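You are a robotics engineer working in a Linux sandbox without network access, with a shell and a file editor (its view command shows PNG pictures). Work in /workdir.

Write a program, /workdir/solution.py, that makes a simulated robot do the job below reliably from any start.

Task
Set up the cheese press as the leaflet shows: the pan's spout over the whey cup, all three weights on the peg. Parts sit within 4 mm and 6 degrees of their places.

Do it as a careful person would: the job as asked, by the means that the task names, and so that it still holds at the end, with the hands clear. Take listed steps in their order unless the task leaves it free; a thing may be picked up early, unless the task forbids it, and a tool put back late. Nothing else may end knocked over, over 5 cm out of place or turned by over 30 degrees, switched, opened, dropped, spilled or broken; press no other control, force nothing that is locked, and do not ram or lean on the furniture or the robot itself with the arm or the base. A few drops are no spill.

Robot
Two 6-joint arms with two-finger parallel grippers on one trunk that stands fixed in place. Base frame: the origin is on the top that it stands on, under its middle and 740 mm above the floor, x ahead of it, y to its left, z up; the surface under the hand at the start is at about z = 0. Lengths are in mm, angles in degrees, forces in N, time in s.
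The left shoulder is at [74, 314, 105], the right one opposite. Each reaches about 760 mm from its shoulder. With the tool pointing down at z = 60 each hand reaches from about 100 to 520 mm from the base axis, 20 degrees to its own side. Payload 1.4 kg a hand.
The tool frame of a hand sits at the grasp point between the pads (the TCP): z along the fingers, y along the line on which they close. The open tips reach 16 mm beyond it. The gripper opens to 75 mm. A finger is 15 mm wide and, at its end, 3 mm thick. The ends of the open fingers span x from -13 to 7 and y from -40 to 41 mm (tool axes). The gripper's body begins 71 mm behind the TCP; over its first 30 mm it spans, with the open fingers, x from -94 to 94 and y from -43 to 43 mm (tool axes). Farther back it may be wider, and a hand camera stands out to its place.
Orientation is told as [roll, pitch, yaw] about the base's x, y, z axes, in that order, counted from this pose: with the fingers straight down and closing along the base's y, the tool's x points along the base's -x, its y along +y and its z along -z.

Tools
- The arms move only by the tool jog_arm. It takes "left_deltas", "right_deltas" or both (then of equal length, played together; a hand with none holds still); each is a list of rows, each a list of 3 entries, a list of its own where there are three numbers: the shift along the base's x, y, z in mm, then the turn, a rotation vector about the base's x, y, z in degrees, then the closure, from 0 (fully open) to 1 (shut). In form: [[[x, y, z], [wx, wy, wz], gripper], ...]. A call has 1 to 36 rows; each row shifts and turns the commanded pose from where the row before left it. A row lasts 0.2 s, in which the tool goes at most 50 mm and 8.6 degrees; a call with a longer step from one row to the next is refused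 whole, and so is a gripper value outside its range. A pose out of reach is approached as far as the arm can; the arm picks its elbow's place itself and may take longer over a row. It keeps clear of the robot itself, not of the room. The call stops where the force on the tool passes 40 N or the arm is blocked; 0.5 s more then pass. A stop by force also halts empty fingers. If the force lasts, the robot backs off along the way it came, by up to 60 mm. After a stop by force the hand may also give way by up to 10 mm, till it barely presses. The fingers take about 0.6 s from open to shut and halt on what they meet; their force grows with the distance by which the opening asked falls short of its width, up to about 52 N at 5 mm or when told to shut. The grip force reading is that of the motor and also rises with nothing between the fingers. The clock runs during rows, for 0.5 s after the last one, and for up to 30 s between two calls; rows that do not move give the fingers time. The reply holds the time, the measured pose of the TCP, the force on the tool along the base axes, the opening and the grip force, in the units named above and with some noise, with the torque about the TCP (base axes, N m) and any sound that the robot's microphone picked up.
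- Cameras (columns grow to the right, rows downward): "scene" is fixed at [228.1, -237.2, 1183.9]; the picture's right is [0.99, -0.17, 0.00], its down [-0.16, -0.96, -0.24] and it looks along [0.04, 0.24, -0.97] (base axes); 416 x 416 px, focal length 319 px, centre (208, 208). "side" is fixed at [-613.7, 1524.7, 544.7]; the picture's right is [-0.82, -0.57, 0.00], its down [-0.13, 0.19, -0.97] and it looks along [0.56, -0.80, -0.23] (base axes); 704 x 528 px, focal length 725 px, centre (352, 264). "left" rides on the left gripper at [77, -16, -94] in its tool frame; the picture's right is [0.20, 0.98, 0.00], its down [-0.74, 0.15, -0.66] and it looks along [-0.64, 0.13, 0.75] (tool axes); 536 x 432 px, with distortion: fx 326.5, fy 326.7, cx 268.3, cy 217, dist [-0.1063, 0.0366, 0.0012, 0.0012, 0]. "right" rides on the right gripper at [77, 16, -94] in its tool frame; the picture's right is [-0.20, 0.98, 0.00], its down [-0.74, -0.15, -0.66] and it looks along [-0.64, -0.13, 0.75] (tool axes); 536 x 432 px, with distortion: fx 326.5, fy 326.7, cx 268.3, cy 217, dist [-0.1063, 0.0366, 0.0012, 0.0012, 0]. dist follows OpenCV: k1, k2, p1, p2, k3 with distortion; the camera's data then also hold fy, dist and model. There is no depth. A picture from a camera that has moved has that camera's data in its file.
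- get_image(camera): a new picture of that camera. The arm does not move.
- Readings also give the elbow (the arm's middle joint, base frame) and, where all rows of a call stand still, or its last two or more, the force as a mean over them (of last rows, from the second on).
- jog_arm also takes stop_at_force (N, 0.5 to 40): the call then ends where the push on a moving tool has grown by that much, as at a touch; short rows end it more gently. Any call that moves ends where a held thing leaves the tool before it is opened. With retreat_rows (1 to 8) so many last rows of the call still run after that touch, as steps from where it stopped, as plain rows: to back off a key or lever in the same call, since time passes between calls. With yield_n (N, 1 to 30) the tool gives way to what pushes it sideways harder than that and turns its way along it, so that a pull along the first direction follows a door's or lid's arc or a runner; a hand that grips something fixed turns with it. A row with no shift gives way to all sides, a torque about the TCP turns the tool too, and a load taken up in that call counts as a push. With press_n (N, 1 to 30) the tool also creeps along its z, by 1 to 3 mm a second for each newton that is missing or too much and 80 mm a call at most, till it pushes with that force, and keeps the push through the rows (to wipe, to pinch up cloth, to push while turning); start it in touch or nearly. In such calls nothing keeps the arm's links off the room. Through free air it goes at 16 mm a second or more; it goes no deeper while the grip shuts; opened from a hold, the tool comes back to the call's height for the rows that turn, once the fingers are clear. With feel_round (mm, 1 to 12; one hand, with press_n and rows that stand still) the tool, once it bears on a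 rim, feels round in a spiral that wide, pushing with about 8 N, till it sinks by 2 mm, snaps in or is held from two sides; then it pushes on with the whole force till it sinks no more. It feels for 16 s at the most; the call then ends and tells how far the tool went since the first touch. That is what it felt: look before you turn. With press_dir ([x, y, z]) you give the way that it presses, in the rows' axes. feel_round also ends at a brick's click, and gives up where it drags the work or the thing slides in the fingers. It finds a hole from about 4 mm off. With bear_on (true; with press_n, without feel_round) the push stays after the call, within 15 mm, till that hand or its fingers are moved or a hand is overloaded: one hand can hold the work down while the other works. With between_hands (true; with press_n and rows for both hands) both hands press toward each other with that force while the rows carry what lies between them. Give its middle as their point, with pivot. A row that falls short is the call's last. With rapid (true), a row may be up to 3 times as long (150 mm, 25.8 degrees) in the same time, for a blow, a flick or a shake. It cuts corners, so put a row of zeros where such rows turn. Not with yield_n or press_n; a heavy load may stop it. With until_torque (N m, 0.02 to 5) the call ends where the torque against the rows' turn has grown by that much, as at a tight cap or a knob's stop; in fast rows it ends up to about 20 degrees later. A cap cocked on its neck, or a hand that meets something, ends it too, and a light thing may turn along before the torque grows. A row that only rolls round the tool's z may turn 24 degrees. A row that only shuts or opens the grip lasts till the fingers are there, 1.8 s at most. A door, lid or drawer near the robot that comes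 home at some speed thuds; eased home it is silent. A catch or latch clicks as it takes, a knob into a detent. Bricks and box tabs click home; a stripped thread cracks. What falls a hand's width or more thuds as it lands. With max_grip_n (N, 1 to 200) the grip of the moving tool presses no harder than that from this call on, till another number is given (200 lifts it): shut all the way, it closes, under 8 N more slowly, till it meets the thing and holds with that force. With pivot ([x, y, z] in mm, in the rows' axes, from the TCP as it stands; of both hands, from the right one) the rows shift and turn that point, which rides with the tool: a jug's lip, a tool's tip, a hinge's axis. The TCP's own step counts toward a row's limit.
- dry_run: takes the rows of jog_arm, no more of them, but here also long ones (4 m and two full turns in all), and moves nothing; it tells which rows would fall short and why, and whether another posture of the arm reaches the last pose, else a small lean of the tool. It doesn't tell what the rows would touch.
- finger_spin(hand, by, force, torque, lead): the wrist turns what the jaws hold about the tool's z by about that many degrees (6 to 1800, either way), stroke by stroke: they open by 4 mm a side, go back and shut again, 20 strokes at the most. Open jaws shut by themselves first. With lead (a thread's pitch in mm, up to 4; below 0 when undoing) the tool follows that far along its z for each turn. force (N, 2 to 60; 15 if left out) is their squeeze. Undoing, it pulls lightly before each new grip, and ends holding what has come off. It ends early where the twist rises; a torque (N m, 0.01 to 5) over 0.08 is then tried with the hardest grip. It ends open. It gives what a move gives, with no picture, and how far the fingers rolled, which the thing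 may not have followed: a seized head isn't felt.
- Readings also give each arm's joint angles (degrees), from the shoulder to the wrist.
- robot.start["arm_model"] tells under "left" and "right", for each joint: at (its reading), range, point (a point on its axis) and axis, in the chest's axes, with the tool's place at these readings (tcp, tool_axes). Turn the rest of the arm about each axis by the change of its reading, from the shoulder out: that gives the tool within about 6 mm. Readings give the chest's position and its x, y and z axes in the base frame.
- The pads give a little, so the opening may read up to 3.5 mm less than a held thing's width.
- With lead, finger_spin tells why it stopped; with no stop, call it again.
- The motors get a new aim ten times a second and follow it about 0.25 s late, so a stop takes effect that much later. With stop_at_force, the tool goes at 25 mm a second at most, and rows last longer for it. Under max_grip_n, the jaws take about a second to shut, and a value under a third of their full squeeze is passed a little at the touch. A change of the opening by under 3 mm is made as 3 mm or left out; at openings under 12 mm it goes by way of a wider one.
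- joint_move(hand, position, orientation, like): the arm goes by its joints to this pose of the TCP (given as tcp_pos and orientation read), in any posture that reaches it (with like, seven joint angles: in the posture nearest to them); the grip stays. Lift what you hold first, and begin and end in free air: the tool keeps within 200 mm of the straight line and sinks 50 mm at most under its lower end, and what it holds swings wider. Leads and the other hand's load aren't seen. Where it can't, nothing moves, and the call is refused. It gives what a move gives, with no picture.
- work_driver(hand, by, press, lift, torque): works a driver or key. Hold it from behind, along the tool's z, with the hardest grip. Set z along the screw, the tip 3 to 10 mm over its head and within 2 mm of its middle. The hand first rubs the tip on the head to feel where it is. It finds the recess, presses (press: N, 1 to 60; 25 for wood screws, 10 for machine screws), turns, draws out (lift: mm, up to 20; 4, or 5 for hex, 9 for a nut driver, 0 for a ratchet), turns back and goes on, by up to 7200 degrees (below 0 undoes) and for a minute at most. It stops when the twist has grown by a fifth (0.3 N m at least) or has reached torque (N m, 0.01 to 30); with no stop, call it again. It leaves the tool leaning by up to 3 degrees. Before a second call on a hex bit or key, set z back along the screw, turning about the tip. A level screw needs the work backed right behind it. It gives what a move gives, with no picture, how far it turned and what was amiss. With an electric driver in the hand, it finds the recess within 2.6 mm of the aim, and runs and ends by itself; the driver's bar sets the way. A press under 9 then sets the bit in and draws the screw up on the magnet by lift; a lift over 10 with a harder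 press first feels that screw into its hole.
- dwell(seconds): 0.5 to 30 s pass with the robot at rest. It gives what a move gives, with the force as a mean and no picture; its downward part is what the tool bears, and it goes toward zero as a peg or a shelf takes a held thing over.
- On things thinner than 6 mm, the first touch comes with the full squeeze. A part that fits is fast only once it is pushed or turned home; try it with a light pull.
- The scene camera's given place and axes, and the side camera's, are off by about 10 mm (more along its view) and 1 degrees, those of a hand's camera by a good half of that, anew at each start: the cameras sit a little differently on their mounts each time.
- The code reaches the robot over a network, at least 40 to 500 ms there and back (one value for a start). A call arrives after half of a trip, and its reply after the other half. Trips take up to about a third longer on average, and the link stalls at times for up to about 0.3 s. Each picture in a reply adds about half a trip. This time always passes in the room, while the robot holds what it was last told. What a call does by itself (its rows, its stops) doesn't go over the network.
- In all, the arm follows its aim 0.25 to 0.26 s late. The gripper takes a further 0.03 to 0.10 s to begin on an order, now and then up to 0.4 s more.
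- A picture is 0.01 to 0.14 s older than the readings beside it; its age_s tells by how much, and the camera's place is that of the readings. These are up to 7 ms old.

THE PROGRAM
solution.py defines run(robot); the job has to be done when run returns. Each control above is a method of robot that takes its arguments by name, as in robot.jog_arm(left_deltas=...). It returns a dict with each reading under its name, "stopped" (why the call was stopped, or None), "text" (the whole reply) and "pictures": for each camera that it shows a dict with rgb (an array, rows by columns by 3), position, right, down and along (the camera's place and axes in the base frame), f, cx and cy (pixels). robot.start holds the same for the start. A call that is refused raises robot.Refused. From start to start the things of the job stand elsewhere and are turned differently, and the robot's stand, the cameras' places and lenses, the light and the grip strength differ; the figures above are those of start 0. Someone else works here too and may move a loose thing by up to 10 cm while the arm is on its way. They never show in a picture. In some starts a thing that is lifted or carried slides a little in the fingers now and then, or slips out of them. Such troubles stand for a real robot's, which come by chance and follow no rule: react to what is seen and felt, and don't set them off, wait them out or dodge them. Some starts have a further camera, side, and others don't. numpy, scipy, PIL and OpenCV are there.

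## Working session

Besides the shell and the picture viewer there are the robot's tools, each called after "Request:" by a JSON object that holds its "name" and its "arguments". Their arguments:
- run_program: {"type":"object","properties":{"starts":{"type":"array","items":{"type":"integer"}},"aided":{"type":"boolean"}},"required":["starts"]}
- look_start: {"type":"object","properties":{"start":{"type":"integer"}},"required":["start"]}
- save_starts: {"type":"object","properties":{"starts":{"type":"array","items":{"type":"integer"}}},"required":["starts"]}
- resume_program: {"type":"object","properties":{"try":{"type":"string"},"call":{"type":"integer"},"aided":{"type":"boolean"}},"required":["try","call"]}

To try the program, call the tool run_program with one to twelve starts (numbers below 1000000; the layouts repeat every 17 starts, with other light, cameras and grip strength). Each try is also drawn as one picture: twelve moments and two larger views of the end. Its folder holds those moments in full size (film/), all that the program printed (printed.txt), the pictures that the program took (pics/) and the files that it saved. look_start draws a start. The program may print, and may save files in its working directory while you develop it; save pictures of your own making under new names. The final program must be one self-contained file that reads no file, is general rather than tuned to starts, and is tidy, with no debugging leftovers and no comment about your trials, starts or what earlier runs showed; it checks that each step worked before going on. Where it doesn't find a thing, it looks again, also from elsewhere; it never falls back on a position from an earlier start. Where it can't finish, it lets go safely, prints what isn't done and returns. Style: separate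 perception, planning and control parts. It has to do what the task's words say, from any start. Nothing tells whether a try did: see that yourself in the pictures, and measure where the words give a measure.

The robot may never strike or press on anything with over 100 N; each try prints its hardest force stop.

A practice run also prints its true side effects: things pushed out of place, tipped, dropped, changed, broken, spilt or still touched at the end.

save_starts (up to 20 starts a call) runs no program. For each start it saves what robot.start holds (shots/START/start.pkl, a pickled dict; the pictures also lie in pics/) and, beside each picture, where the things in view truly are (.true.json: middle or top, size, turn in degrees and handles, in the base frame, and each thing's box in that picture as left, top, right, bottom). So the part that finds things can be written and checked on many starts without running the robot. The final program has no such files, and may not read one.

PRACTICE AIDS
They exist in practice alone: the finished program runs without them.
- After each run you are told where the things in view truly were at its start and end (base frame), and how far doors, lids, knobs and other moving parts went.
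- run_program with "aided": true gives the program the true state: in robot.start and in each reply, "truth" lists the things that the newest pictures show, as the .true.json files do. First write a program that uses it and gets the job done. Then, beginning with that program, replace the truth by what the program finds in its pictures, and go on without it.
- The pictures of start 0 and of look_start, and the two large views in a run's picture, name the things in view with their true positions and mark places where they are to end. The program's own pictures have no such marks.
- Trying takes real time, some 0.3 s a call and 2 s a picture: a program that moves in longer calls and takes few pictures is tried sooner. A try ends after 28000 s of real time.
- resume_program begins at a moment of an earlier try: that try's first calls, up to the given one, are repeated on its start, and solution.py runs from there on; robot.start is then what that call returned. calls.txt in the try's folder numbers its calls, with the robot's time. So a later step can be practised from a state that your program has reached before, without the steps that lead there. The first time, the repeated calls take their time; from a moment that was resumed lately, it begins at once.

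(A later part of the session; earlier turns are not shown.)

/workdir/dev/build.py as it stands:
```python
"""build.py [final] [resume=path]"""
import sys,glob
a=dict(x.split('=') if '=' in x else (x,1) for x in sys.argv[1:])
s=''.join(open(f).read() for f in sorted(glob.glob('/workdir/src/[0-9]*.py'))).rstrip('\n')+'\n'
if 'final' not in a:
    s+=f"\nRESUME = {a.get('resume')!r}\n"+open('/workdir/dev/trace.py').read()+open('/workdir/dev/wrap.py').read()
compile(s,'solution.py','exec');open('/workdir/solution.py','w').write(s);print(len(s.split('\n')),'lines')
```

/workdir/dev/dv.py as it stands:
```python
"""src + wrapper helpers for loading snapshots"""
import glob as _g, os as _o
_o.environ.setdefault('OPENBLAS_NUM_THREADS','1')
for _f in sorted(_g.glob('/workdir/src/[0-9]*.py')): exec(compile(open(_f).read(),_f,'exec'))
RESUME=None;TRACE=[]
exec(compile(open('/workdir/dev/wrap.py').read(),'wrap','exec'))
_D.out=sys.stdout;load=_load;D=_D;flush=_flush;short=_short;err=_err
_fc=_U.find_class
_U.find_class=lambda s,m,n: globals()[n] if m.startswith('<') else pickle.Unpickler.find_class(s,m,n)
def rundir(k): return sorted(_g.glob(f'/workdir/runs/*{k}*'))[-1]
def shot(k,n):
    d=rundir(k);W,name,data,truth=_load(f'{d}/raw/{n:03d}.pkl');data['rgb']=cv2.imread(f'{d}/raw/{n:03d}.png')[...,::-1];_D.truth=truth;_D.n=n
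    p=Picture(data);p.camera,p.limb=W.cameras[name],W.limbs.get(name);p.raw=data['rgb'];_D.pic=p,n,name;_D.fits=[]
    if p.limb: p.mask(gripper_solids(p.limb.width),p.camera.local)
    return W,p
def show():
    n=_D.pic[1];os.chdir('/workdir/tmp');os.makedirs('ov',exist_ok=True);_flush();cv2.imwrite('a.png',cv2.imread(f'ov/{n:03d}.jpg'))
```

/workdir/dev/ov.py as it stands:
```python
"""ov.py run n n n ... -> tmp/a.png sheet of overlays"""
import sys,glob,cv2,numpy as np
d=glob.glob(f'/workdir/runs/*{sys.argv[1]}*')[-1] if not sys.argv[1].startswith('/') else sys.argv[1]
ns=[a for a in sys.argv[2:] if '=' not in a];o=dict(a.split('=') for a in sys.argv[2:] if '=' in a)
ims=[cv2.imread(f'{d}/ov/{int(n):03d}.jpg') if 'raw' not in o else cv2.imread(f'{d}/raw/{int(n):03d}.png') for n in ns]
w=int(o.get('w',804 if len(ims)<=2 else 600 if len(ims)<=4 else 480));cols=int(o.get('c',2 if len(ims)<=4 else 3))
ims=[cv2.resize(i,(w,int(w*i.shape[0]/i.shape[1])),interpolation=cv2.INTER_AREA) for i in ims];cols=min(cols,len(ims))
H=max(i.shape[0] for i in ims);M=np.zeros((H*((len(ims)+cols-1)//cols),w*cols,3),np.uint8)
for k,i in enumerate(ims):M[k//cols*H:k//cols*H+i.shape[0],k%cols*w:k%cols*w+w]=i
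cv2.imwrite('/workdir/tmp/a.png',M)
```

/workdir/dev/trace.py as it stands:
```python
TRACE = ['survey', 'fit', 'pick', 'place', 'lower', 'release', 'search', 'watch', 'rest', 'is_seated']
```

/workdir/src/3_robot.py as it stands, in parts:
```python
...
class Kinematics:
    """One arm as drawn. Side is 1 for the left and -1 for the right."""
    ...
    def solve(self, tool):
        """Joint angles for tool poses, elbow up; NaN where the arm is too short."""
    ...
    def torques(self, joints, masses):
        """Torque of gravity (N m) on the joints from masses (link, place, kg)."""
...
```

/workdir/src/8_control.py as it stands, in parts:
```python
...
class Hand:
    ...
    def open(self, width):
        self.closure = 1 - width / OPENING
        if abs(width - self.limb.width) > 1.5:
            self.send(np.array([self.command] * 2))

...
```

Request:
{"name": "resume_program", "arguments": {"try": "013_start1", "call": 212, "aided": true}}

```text
start 1: the program ran to its end; ended at 699 s after 463 calls; force stops 0; side effects: none; picture: runs/016_start1/film.png
truly, at the start (base frame, mm): cheese press base middle [395.0, 76.0, 27.0], turned -97.0 degrees; guide post middle [505.0, 550.0, 101.0], turned -90.0 degrees; guide post middle [505.0, 495.0, 101.0], turned -90.0 degrees; guide post middle [505.0, 440.0, 101.0], turned -90.0 degrees; guide post middle [505.0, 385.0, 101.0], turned -90.0 degrees; whey cup middle [210.0, -462.0, 28.0], turned -7.0 degrees; drip pan middle [248.0, -215.0, 18.0], turned -56.0 degrees; filled cheese mould middle [420.0, -280.0, 48.0], turned -90.0 degrees; round follower middle [430.0, -395.0, 27.0], turned -90.0 degrees; pusher block middle [440.0, -530.0, 28.0], turned -143.0 degrees;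 pressing plate middle [303.0, 447.0, 61.0], turned 3.0 degrees; iron weight middle [290.0, 313.0, 21.0], turned -90.0 degrees; iron weight middle [380.0, 313.0, 21.0], turned -90.0 degrees; iron weight middle [470.0, 313.0, 21.0], turned -90.0 degrees; right press board middle [345.0, -365.0, 4.0], turned -90.0 degrees; left press board middle [390.0, 425.0, 17.0], turned -90.0 degrees
truly, at the end (base frame, mm): cheese press base middle [395.0, 76.0, 27.0], turned -97.0 degrees; guide post middle [346.0, 191.0, 113.0], turned -142.0 degrees; guide post middle [329.0, 48.0, 113.0], turned -161.0 degrees; guide post middle [469.0, 176.0, 113.0], turned -127.0 degrees; guide post middle [452.0, 33.0, 113.0], turned -137.0 degrees; whey cup middle [384.0, -14.0, 26.0], turned 136.0 degrees; drip pan middle [396.0, 86.0, 60.0], turned -97.0 degrees; filled cheese mould middle [399.0, 113.0, 96.0], turned -41.0 degrees; round follower middle [399.0, 113.0, 129.0], turned -27.0 degrees; pusher block middle [399.0, 113.0, 145.0], turned -54.0 degrees; pressing plate middle [399.0, 111.0, 220.0], turned -97.0 degrees; iron weight middle [400.0, 111.0, 247.0], turned -141.0 degrees; iron weight middle [400.0, 111.0, 221.0], turned -137.0 degrees; iron weight middle [401.0, 111.0, 195.0], turned -136.0 degrees; right press board middle [345.0, -365.0, 4.0], turned -90.0 degrees; left press board middle [390.0, 425.0, 17.0], turned -90.0 degrees
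```

View /workdir/runs/016_start1/film.png

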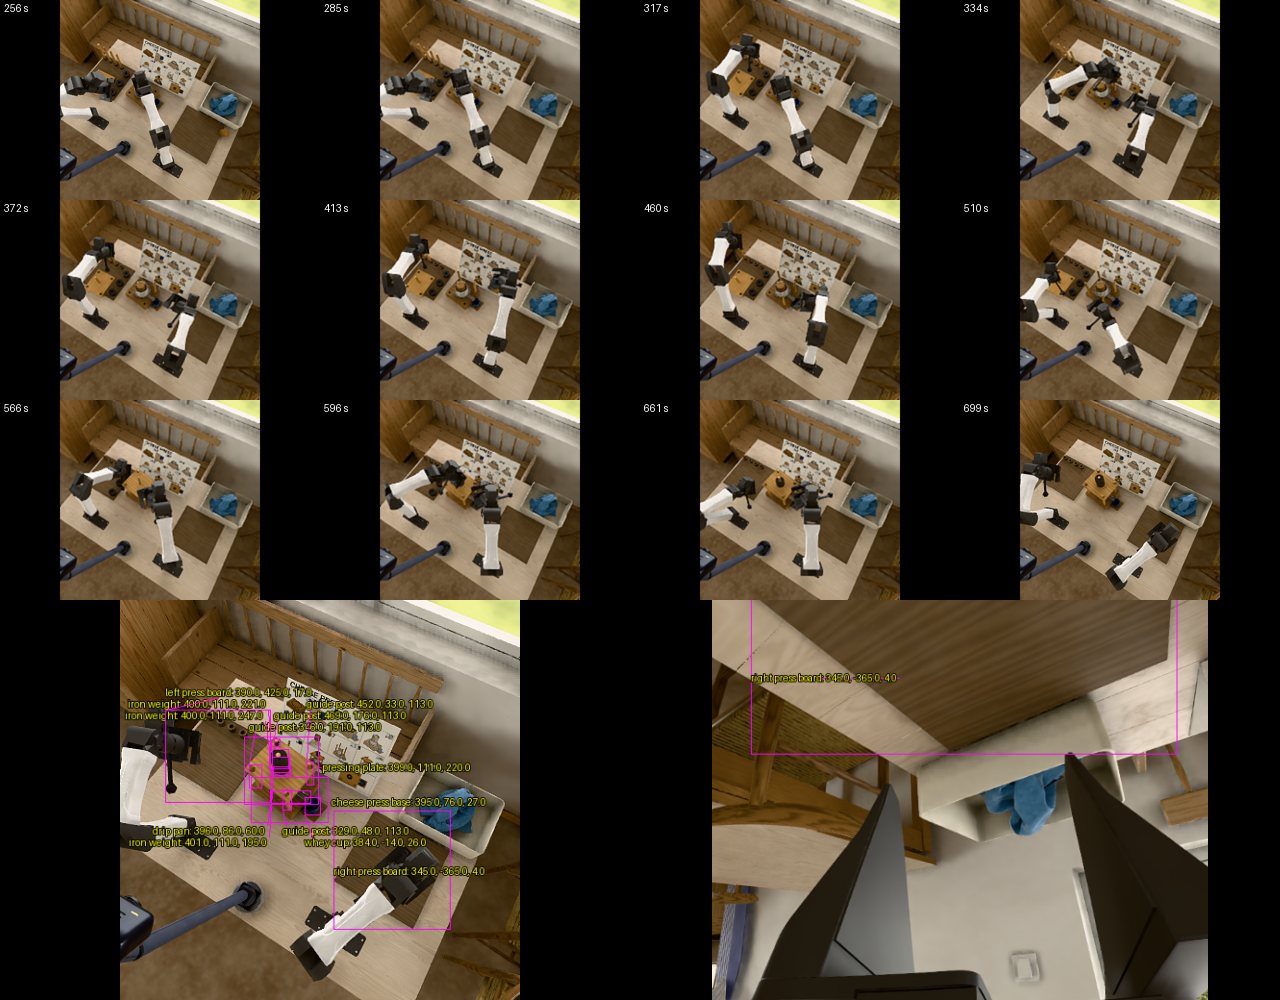

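```bash
cd /workdir
grep -E '^(fit|above|  is_seated|  lower|  move|TROUBLE|end|.* ! )' runs/016_start1/out.txt | tr '\n' ' ' | sed -E 's/ above//g; s/fit /\nfit /g' | cut -c1-330; sed -n '/^fit pla/,/^fit wei/p' runs/016_start1/out.txt | cut -c1-230
```

```text
fit cup #212 t0 
fit pan #212 t0 
fit mou #212 t0 
fit fol #212 t0 
fit blo #212 t0   move right value 1.45 lean 50 grasp [ 0.  0. 29.] held [ 1.6 -1.6 31.4] 22.2 0 21.9 3 20.7 6 0.4 3   lower -> True   is_seated -> True [0.5 1.5 0.1] 
fit pos #262 t304   move left value 2.19 lean 40 grasp [  0.   0. 155.] held [ -0.4  -0.7 155.8] 29.9 0 27.6 0 25.8 0 20.2 0 16.7 0 8.1 0 4.6 0 3.5 3 -0.8 0   lower -> True   is_seated -> True [ 2.8 -0.9  0.1] 
fit pos #323 t361   move left value 2.12 lean 50 grasp [  0.   0. 155.] held [  0.3  -0.4 157.2] 27.2 0 22.0 0 16.0 0 6.4 0 0.1 0   lower -> True   is_seated -> True [1.  0.4 0.1] 
fit pos #369 t403   move left value 2.18 lean 50 grasp [  0.   0. 155.] held [ -0.4   1.2 155.9] 28.6 0 28.3 3 26.9 6 8.9 3 -0.7 0   lower -> True   is_seated -> True [0.5 0.4 0.4] 
fit pos #419 t450   move left value 2.35 lean 30 grasp [  0.   0. 125.] held [  0.4  -0.  125. ] 27.5 0 27.2 3 14.3 0 6.0 0 0.6 0   lower -> True   is_seated -> True [ 0.8 -0.   0.5] 
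fit pla #469 t496   move left value 2.17 lean 40 grasp [ 0.  0. 70.] held [-0.2 -0.3 68.9] 36.2 0 31.5 0 26.4 0 6.8 0 2.2 0 -0.2 0   lower -> True   is_seated -> True [ 1.1 -0.1  0.2] 
fit wei #527 t552   move left value 1.29 lean 40 grasp [ 0.  0. 18.] held [-0.8 -0.1 18.4] 87.7 0 81.7 0 75.0 0 55.3 0 34.5 0 14.6 0 6.1 0 -0.8 0   lower -> True   is_seated -> True [ 0.4 -0.1  0.3] 
fit wei #579 t605   move left value 1.79 lean 40 grasp [ 0.  0. 18.] held [-0.3  0.1 18.2] 63.2 0 56.4 0 49.1 0 28.9 0 7.9 0 1.7 0 -0.1 0   lower -> True   is_seated -> True [2.4 1.2 0.3] 
fit wei #625 t648   move left value 1.70 lean 40 grasp [ 0.  0. 18.] held [-0.6 -0.2 18.1] 37.2 0 31.1 0 25.8 0 7.1 0 2.5 0 0.7 0   lower -> True   is_seated -> True [2.3 1.1 0.1] end #675 t699 real681 cpu45 
fit pla #469 t496
pick pla #469 t496
  #470 open l (50,) -> w49.7 f0.1
  #472 t503 mv l v40 n2 d223 to[280 411 130] off[ 1.7 -1.1  0.6] 0.2deg F[ 0 -1  2] 
  #473 see l: pla83/306d2[2,-2,0|1/0]
  #475 t505 mv l v12 n4 d35 to[292 428 103] off[-1.1  0.3 -1.8] 0.9deg F[ 0 -2  1] 
  #476 see l: pla81/385d0[2,-2,0|1/0]
  #478 t508 mv l v12 n4 d31 to[305 444  79] off[-0.7 -0.3 -1.3] 0.3deg F[ 0 -1  1] 
  #480 t508 mv l v12 n1 d2 to[305 444  79] off[-0.4 -1.  -1. ] 0.5deg F[ 0 -1 -2] 
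  #481 shut l (60,) -> w15.1 f52.5
  #483 t512 mv l v12 n4 d38 to[305 444 116] off[-2.5 -0.5 -0.5] 0.5deg F[ 0  0 -6] 
  #484 see l: pla86/364d1[2,-2,1|1/0]
  move left value 2.17 lean 40 grasp [ 0.  0. 70.] held [-0.2 -0.3 68.9]
place pla #484 t512
rest right #484 t512
  #486 t517 mv r v40 n3 d467 to[ 257 -372  215] off[ 2.5 -0.5 -2.1] 0.4deg F[-1  1 -2] 
  #488 t523 mv l v26 n3 d388 to[402 111 289] off[0.7 0.6 3. ] 0.4deg F[-4  2 -6] 
watch right #488 t523
  #490 t527 mv r v40 n1 d365 to[293 -27 326] off[ 0.  -1.5 -1.5] 0.7deg F[-2 -2 -3] 
  #490 open r (75,) -> w74.9 f0.0
  watch -> True
  #491 see l: pla75/364d0[4,-0,0|0/0]
  #492 see r: pla79/294d2[4,-1,1|0/0] mou57/84d1[2,-1,1|0/0] pos58/58d1[2,-2,-1|0/0]
  #494 t529 mv l v12 n1 d7 to[402 111 285] off[ 1.  -0.4 -5.8] 0.9deg F[ 3 -1  0] 
  #496 t531 mv l v12 n1 d6 to[402 111 285] off[-2.7  1.2  0.4] 0.3deg F[ 4 -1 -1] 
  #497 see l: pla75/364d0[2,-2,1|0/0]
  #498 see r: pla75/297d1[3,-1,1|0/0] mou55/77d0[2,-2,1|0/0]
  #500 t533 mv l v12 n1 d3 to[401 111 285] off[-0.5  1.9  1.9] 0.4deg F[-4  2 -7] 
  #502 t534 mv l v12 n1 d3 to[401 111 285] off[ 0.  -0.7 -1.2] 0.2deg F[-1  1 -5] 
  #503 see l: pla76/364d0[2,-2,0|0/0]
  #504 see r: pla74/297d1[3,-1,1|0/0] mou55/76d0[2,-2,1|0/0]
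  #506 t536 mv l v12 n1 d7 to[401 111 277] off[ 2.6  0.1 -2.6] 0.6deg F[ 4 -1  1] 
  #508 t537 mv l v12 n1 d4 to[401 111 277] off[-0.3 -0.1  1.4] 0.4deg F[ 2 -1 -2] 
lower pla #508 t537
  #510 t538 mv l v4 n2 d6 to[401 111 272] off[-0.5  1.7  0.8] 0.3deg F[4 0 0] 
above 36.2 0
  #512 t540 mv l v4 n2 d6 to[401 111 267] off[-1.4  0.4  1.4] 0.2deg F[ 2 -2  0] 
above 31.5 0
  #514 t542 mv l v4 n2 d6 to[401 111 262] off[-0.4 -0.   0.9] 0.2deg F[ 4 -1  0] 
above 26.4 0
  #516 t544 mv l v4 n4 d20 to[401 111 243] off[-0.7  0.8  0.5] 0.3deg F[ 3 -1  0] 
above 6.8 0
  #518 t546 mv l v4 n2 d6 to[401 111 238] off[-1.3  0.1  1.4] 0.2deg F[ 3 -1  0] 
above 2.2 0
  #520 t547 mv l v4 n2 d3 to[401 111 236] off[0.7 1.1 0.3] 0.4deg F[ 2 -2  2] 
above -0.2 0
  lower -> True
release left bas #520 t547
  #522 t548 mv l v12 n1 d0 to[401 113 236] off[0.  0.  0.3] 0.1deg F[-1  0  0] 
  #523 open l (32,) -> w32.2 f0.0
  #525 t552 mv l v12 n5 d45 to[381 133 271] off[ 1.3 -1.7  4.5] 1.6deg F[ 0 -1 -2] 
  #526 see l: pla60/284d1[4,0,1|0/0]
  #527 see r: pla69/272d1[4,-1,0|0/0]
is_seated pla #527 t552
  is_seated -> True [ 1.1 -0.1  0.2]
fit wei #527 t552
```

```bash
cd /workdir && cat > dev/fric.py <<'E'
import sys,glob;sys.path.insert(0,'/workdir/dev')
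from lib import *
import pickle
import matplotlib
E
python3 dev/fric.py 2>&1 | tail -1; cat > dev/fric.py <<'E'
import sys,glob,pickle;sys.path.insert(0,'/workdir/dev')
from lib import *
S=pickle.load(open(glob.glob(f'/workdir/runs/{sys.argv[1]}*/sends.pkl')[0],'rb'));h=sys.argv[2];K=Kinematics(1 if h=='left' else -1)
S=[e for e in S if e['h']==h and 'press' not in e['who'] and 'release' not in e['who']]
for j in range(6):
    R=[]
    for e in S:
        dq=e['q'][j]-e['q0'][j]
        if 'follow' not in e['who'] or len(e['cs'])<2 or (e['cs'][-1]!=e['cs'][-2]).any(): continue
        c=np.r_[e['c0'][j],e['cs'][:,j]];d=np.diff(c);d=d[np.abs(d)>.02]
        if not len(d) or abs(dq)<.08: continue
        w=np.sign(d[-1]) if abs(dq)>2 else np.sign(dq)
        ta=K.torques(e['q'],LINK_MASSES)[j];tl=K.torques(e['q'],e['load'])[j]
        R.append((e['cs'][-1,j]-e['q'][j],w,ta,tl,abs(dq)<2))
    R=np.array(R);y,w,ta,tl,sm=R.T
    A=np.c_[np.ones(len(R)),ta,tl,w,w*np.abs(ta+tl),w*sm];x=np.linalg.solve(A.T@A+.01*np.eye(6),A.T@y);r=y-A@x
    print(j,len(R),'bias,arm,load,fric,fric*tau,small',x,'res',r.std().round(2),'small',r[sm>0].std().round(2),'tau',np.percentile(ta+tl,[5,95]))
E
python3 dev/fric.py 016 left; python3 dev/fric.py 016 right
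```

```text
ModuleNotFoundError: No module named 'matplotlib'
0 65 bias,arm,load,fric,fric*tau,small [-0.04  0.    0.    0.28  0.   -0.18] res 0.17 small 0.14 tau [0. 0.]
1 72 bias,arm,load,fric,fric*tau,small [-0.22  0.01 -1.03  0.17  0.07 -0.07] res 0.31 small 0.39 tau [ 1.82 10.11]
2 76 bias,arm,load,fric,fric*tau,small [ 1.83 -0.31 -0.56 -0.59  0.2  -0.12] res 0.34 small 0.3 tau [5.35 6.37]
3 74 bias,arm,load,fric,fric*tau,small [-0.4   0.22 -6.69  0.64  0.1  -0.25] res 0.28 small 0.31 tau [0.77 1.48]
4 64 bias,arm,load,fric,fric*tau,small [-0.13  0.35 -3.14  0.45  0.42 -0.24] res 0.27 small 0.27 tau [-0.23  0.17]
5 49 bias,arm,load,fric,fric*tau,small [-0.07 -0.11 -0.41  0.4  -0.74 -0.22] res 0.26 small 0.28 tau [0. 0.]
0 21 bias,arm,load,fric,fric*tau,small [-0.08  0.    0.    0.31  0.   -0.19] res 0.16 small 0.18 tau [0. 0.]
1 20 bias,arm,load,fric,fric*tau,small [-0.28  0.01  0.9   0.38  0.03 -0.03] res 0.25 small 0.34 tau [1.89 9.85]
2 22 bias,arm,load,fric,fric*tau,small [ 0.6  -0.06  0.15  0.12  0.06  0.06] res 0.33 small 0.26 tau [4.92 6.31]
3 20 bias,arm,load,fric,fric*tau,small [ 0.05 -0.4  -2.33  0.32  0.34 -0.14] res 0.34 small 0.25 tau [0.61 1.37]
4 18 bias,arm,load,fric,fric*tau,small [-0.08 -0.54 -0.02  0.37 -0.23 -0.21] res 0.2 small 0.23 tau [-0.01  0.45]
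5 18 bias,arm,load,fric,fric*tau,small [-0.1   0.25  0.01  0.37 -0.88 -0.19] res 0.2 small 0.17 tau [-0.02  0.02]
```

```bash
cd /workdir && cat > tmp/fr2.py <<'E'
import sys,glob,pickle;sys.path.insert(0,'/workdir/dev')
from lib import *
S=[e for e in pickle.load(open('/workdir/runs/016_start1/sends.pkl','rb')) if e['h']=='left']
last=None
for e in S[2:62]:
    tag=[w for w in e['who'] if w in('travel','press','settle','open','shut','release','watch','rest')][-1:] or ['glide']
    print(e['n'],tag[0][:4],' | '.join(f"{e['cs'][-1,j]-e['c0'][j]:6.2f}{e['q'][j]-e['q0'][j]:7.2f} {e['cs'][-1,j]-e['q'][j]:5.2f}" for j in (0,1,3,4)))
E
python3 tmp/fr2.py
```

```text
266 sett   0.87   0.32  0.38 |   3.01   3.02  0.34 |  -6.21  -5.85 -1.24 |   1.53   0.63  0.54
269 sett   0.31   0.50  0.27 |   3.89   3.50  0.75 |  -5.32  -5.97 -0.52 |   0.15   0.47  0.31
271 shut   0.00  -0.02  0.29 |   0.00   0.21  0.54 |   0.00   0.12 -0.65 |   0.00  -0.07  0.37
272 glid  -0.26  -0.13  0.17 |   1.34   1.31  0.57 |   9.98   8.83  0.50 |  -0.43  -0.06  0.00
277 trav  44.75  44.66  0.28 |   4.29   6.00 -1.13 |   5.71   7.11 -0.96 |  -1.68  -0.83 -0.74
284 sett  -0.66  -0.29 -0.09 |   1.81   0.31  0.45 |  -0.83  -0.92 -0.87 |  -0.72  -0.83 -0.54
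288 sett   0.45   0.23  0.17 |  -0.91   0.07 -0.39 |  -1.42  -1.30 -0.85 |   0.84   0.18  0.18
290 sett  -0.38  -0.25  0.04 |  -0.84  -0.12 -1.11 |   0.58  -0.05 -0.22 |  -0.36  -0.24  0.06
292 sett   0.26   0.09  0.21 |   1.54   0.13  0.30 |   0.08   0.06 -0.20 |   0.60   0.32  0.34
294 sett  -0.06   0.16 -0.01 |  -1.49  -0.01 -1.18 |   0.02   0.07 -0.24 |  -0.40   0.01 -0.07
296 sett  -0.22  -0.17 -0.06 |  -0.10  -0.31 -0.97 |  -0.04  -0.10 -0.18 |  -0.09  -0.10 -0.06
298 pres   0.19   0.17 -0.04 |  -0.10   0.04 -1.11 |  -1.67  -0.51 -1.34 |   0.01   0.07 -0.13
300 pres  -0.15  -0.17 -0.01 |  -0.33  -0.56 -0.87 |  -1.24  -1.36 -1.22 |   0.00  -0.08 -0.05
302 pres   0.15   0.13  0.01 |  -0.15  -0.39 -0.63 |  -0.60  -1.05 -0.77 |   0.00   0.23 -0.27
304 pres  -0.15  -0.12 -0.02 |   1.16   0.16  0.37 |  -0.46  -0.78 -0.45 |  -0.32   0.01 -0.60
306 pres   0.15   0.06  0.07 |  -1.58  -0.13 -1.08 |  -1.41  -0.86 -0.99 |   0.00  -0.09 -0.51
308 pres  -0.08   0.08 -0.08 |  -0.39  -0.47 -1.00 |  -2.05  -2.19 -0.85 |   0.00   0.15 -0.65
310 pres  -0.08  -0.14 -0.03 |  -0.16  -0.23 -0.93 |  -0.95  -1.03 -0.78 |   0.01  -0.13 -0.52
312 pres   0.07   0.10 -0.05 |  -0.09   0.04 -1.06 |  -0.63  -0.09 -1.31 |   0.00   0.01 -0.52
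314 pres  -0.08  -0.16  0.03 |   0.97  -0.11  0.02 |   1.34  -0.74  0.76 |   0.01   0.04 -0.55
316 rele  -0.02  -0.03  0.04 |  -0.28   0.06 -0.31 |  -0.81   0.06 -0.11 |   0.49   0.02 -0.08
318 open   0.00   0.08 -0.04 |   0.00  -0.09 -0.22 |   0.00  -0.13  0.03 |   0.00   0.04 -0.12
319 rele  -0.22  -0.11 -0.14 |  -5.79  -5.22 -0.80 |   6.91   6.25  0.68 |  -0.38  -0.03 -0.47
323 open   0.00   0.06 -0.16 |   0.00   0.07 -0.81 |   0.00   0.64  0.11 |   0.00   0.17 -0.56
324 trav -49.29 -49.32 -0.12 | -16.04 -16.32 -0.53 | -20.36 -19.54 -0.71 |   5.74   4.91  0.27
327 sett  -0.30  -0.19 -0.16 |   5.16   3.95  0.59 |  -6.45  -6.28 -0.99 |   0.35   0.63  0.13
330 sett  -0.28  -0.27 -0.10 |   5.44   5.44  0.60 |  -4.20  -4.37 -0.77 |  -1.18  -0.45 -0.47
332 sett   0.38   0.07  0.21 |  -0.58   0.00  0.01 |   1.32   0.18  0.38 |   0.85   0.08  0.30
334 shut   0.00   0.02  0.19 |   0.00  -0.05  0.07 |   0.00   0.20  0.18 |   0.00   0.02  0.28
335 glid  -0.13  -0.01  0.07 |   0.56   0.19  0.44 |   8.70   8.23  0.64 |  -0.36  -0.11  0.03
338 trav  33.16  32.97  0.27 |  -7.16  -7.13  0.41 |   3.75   5.44 -1.08 |  -3.47  -3.28 -0.12
344 sett   0.13   0.29  0.10 |  -2.00  -0.82 -0.71 |  -2.10  -2.14 -1.00 |   1.11   0.77  0.28
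348 sett  -0.39  -0.17 -0.07 |  -0.52  -0.37 -0.88 |  -2.11  -1.98 -1.12 |  -0.80  -0.11 -0.29
350 sett   0.23   0.20 -0.04 |  -0.17  -0.11 -0.94 |  -0.13  -0.18 -1.07 |  -0.13   0.00 -0.43
352 pres  -0.23  -0.22 -0.04 |  -0.20  -0.12 -1.01 |  -1.53  -1.40 -1.20 |  -0.14  -0.25 -0.31
354 pres   0.15   0.02  0.08 |  -0.07  -0.18 -0.91 |  -1.10  -1.35 -0.95 |   0.71   0.04  0.36
356 pres  -0.00   0.09 -0.01 |   0.69   0.02 -0.24 |  -1.19  -1.18 -0.96 |  -0.35   0.07 -0.07
358 pres  -0.08  -0.09  0.00 |  -0.79  -0.15 -0.88 |  -2.27  -2.34 -0.89 |   0.00  -0.07  0.00
360 pres   0.07   0.10 -0.02 |   1.50   0.07  0.55 |  -1.29  -1.41 -0.76 |   0.00   0.07 -0.07
362 rele  -0.03  -0.07  0.02 |  -0.67  -0.02 -0.10 |   0.56   0.05 -0.26 |  -0.01  -0.08  0.00
364 open   0.00  -0.04  0.06 |   0.00   0.01 -0.11 |   0.00   0.02 -0.28 |   0.00  -0.03  0.03
365 rele  -0.10  -0.04  0.00 |  -8.04  -7.42 -0.73 |   7.81   7.36  0.17 |  -0.10   0.05 -0.12
369 open   0.00  -0.01  0.11 |   0.00  -0.20 -0.54 |   0.00  -0.05  0.21 |   0.00  -0.02  0.07
370 trav -36.50 -36.32 -0.07 |  10.60   9.34  0.72 |  -2.23  -1.43 -0.60 |   8.80   8.30  0.57
373 sett  -1.00  -0.65 -0.33 |   4.69   4.77  0.66 |  -4.45  -4.13 -0.95 |  -1.15  -0.15 -0.29
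376 sett  -0.82  -0.62 -0.48 |   5.71   5.50  0.85 |  -3.78  -3.99 -0.73 |  -0.52   0.05 -0.75
378 shut   0.00  -0.13 -0.34 |   0.00  -0.01  0.86 |   0.00  -0.03 -0.70 |   0.00  -0.31 -0.44
379 glid   0.21   0.02 -0.15 |   0.02   0.33  0.54 |   9.77   8.63  0.44 |   0.38  -0.01 -0.06
382 trav  64.91  64.64  0.13 | -23.79 -23.61  0.30 |   4.10   5.80 -1.27 |  -5.40  -5.95  0.51
388 sett  -0.38  -0.07 -0.12 |  -3.10  -2.07 -0.63 |  -2.66  -2.82 -0.96 |  -1.38  -0.55 -0.22
392 sett   0.31   0.22  0.01 |  -0.26   0.05 -0.85 |  -1.48  -1.07 -1.29 |   1.25   1.19 -0.02
394 sett  -0.58  -0.27 -0.30 |  -0.22  -0.42 -0.65 |  -0.34  -0.66 -0.97 |  -0.88  -0.28 -0.62
396 sett   0.42   0.05  0.07 |   1.46   0.17  0.64 |   1.42   0.57 -0.12 |  -0.35  -0.86 -0.12
398 sett   0.06   0.14 -0.00 |  -0.61  -0.01  0.04 |  -1.11  -0.17 -1.06 |   0.73   0.38  0.24
400 sett  -0.37  -0.21 -0.16 |   0.69   0.04  0.69 |   0.38   0.08 -0.76 |   0.13   0.19  0.18
402 pres   0.30   0.22 -0.08 |  -1.44  -0.11 -0.64 |  -1.98  -1.63 -1.11 |  -0.24   0.01 -0.07
404 pres  -0.16  -0.08 -0.15 |  -0.08  -0.03 -0.69 |  -0.98  -0.39 -1.71 |   0.00   0.01 -0.08
406 pres   0.08  -0.06 -0.01 |   0.74  -0.34  0.38 |   1.84  -0.40  0.54 |  -0.05  -0.03 -0.10
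408 pres  -0.08   0.09 -0.18 |   0.72   1.91 -0.81 |   1.59  -1.42  3.55 |  -0.23   0.18 -0.51
410 pres   0.09   0.05 -0.14 |  -0.90  -1.29 -0.42 |  -5.97  -3.50  1.08 |   0.05  -0.00 -0.45
```

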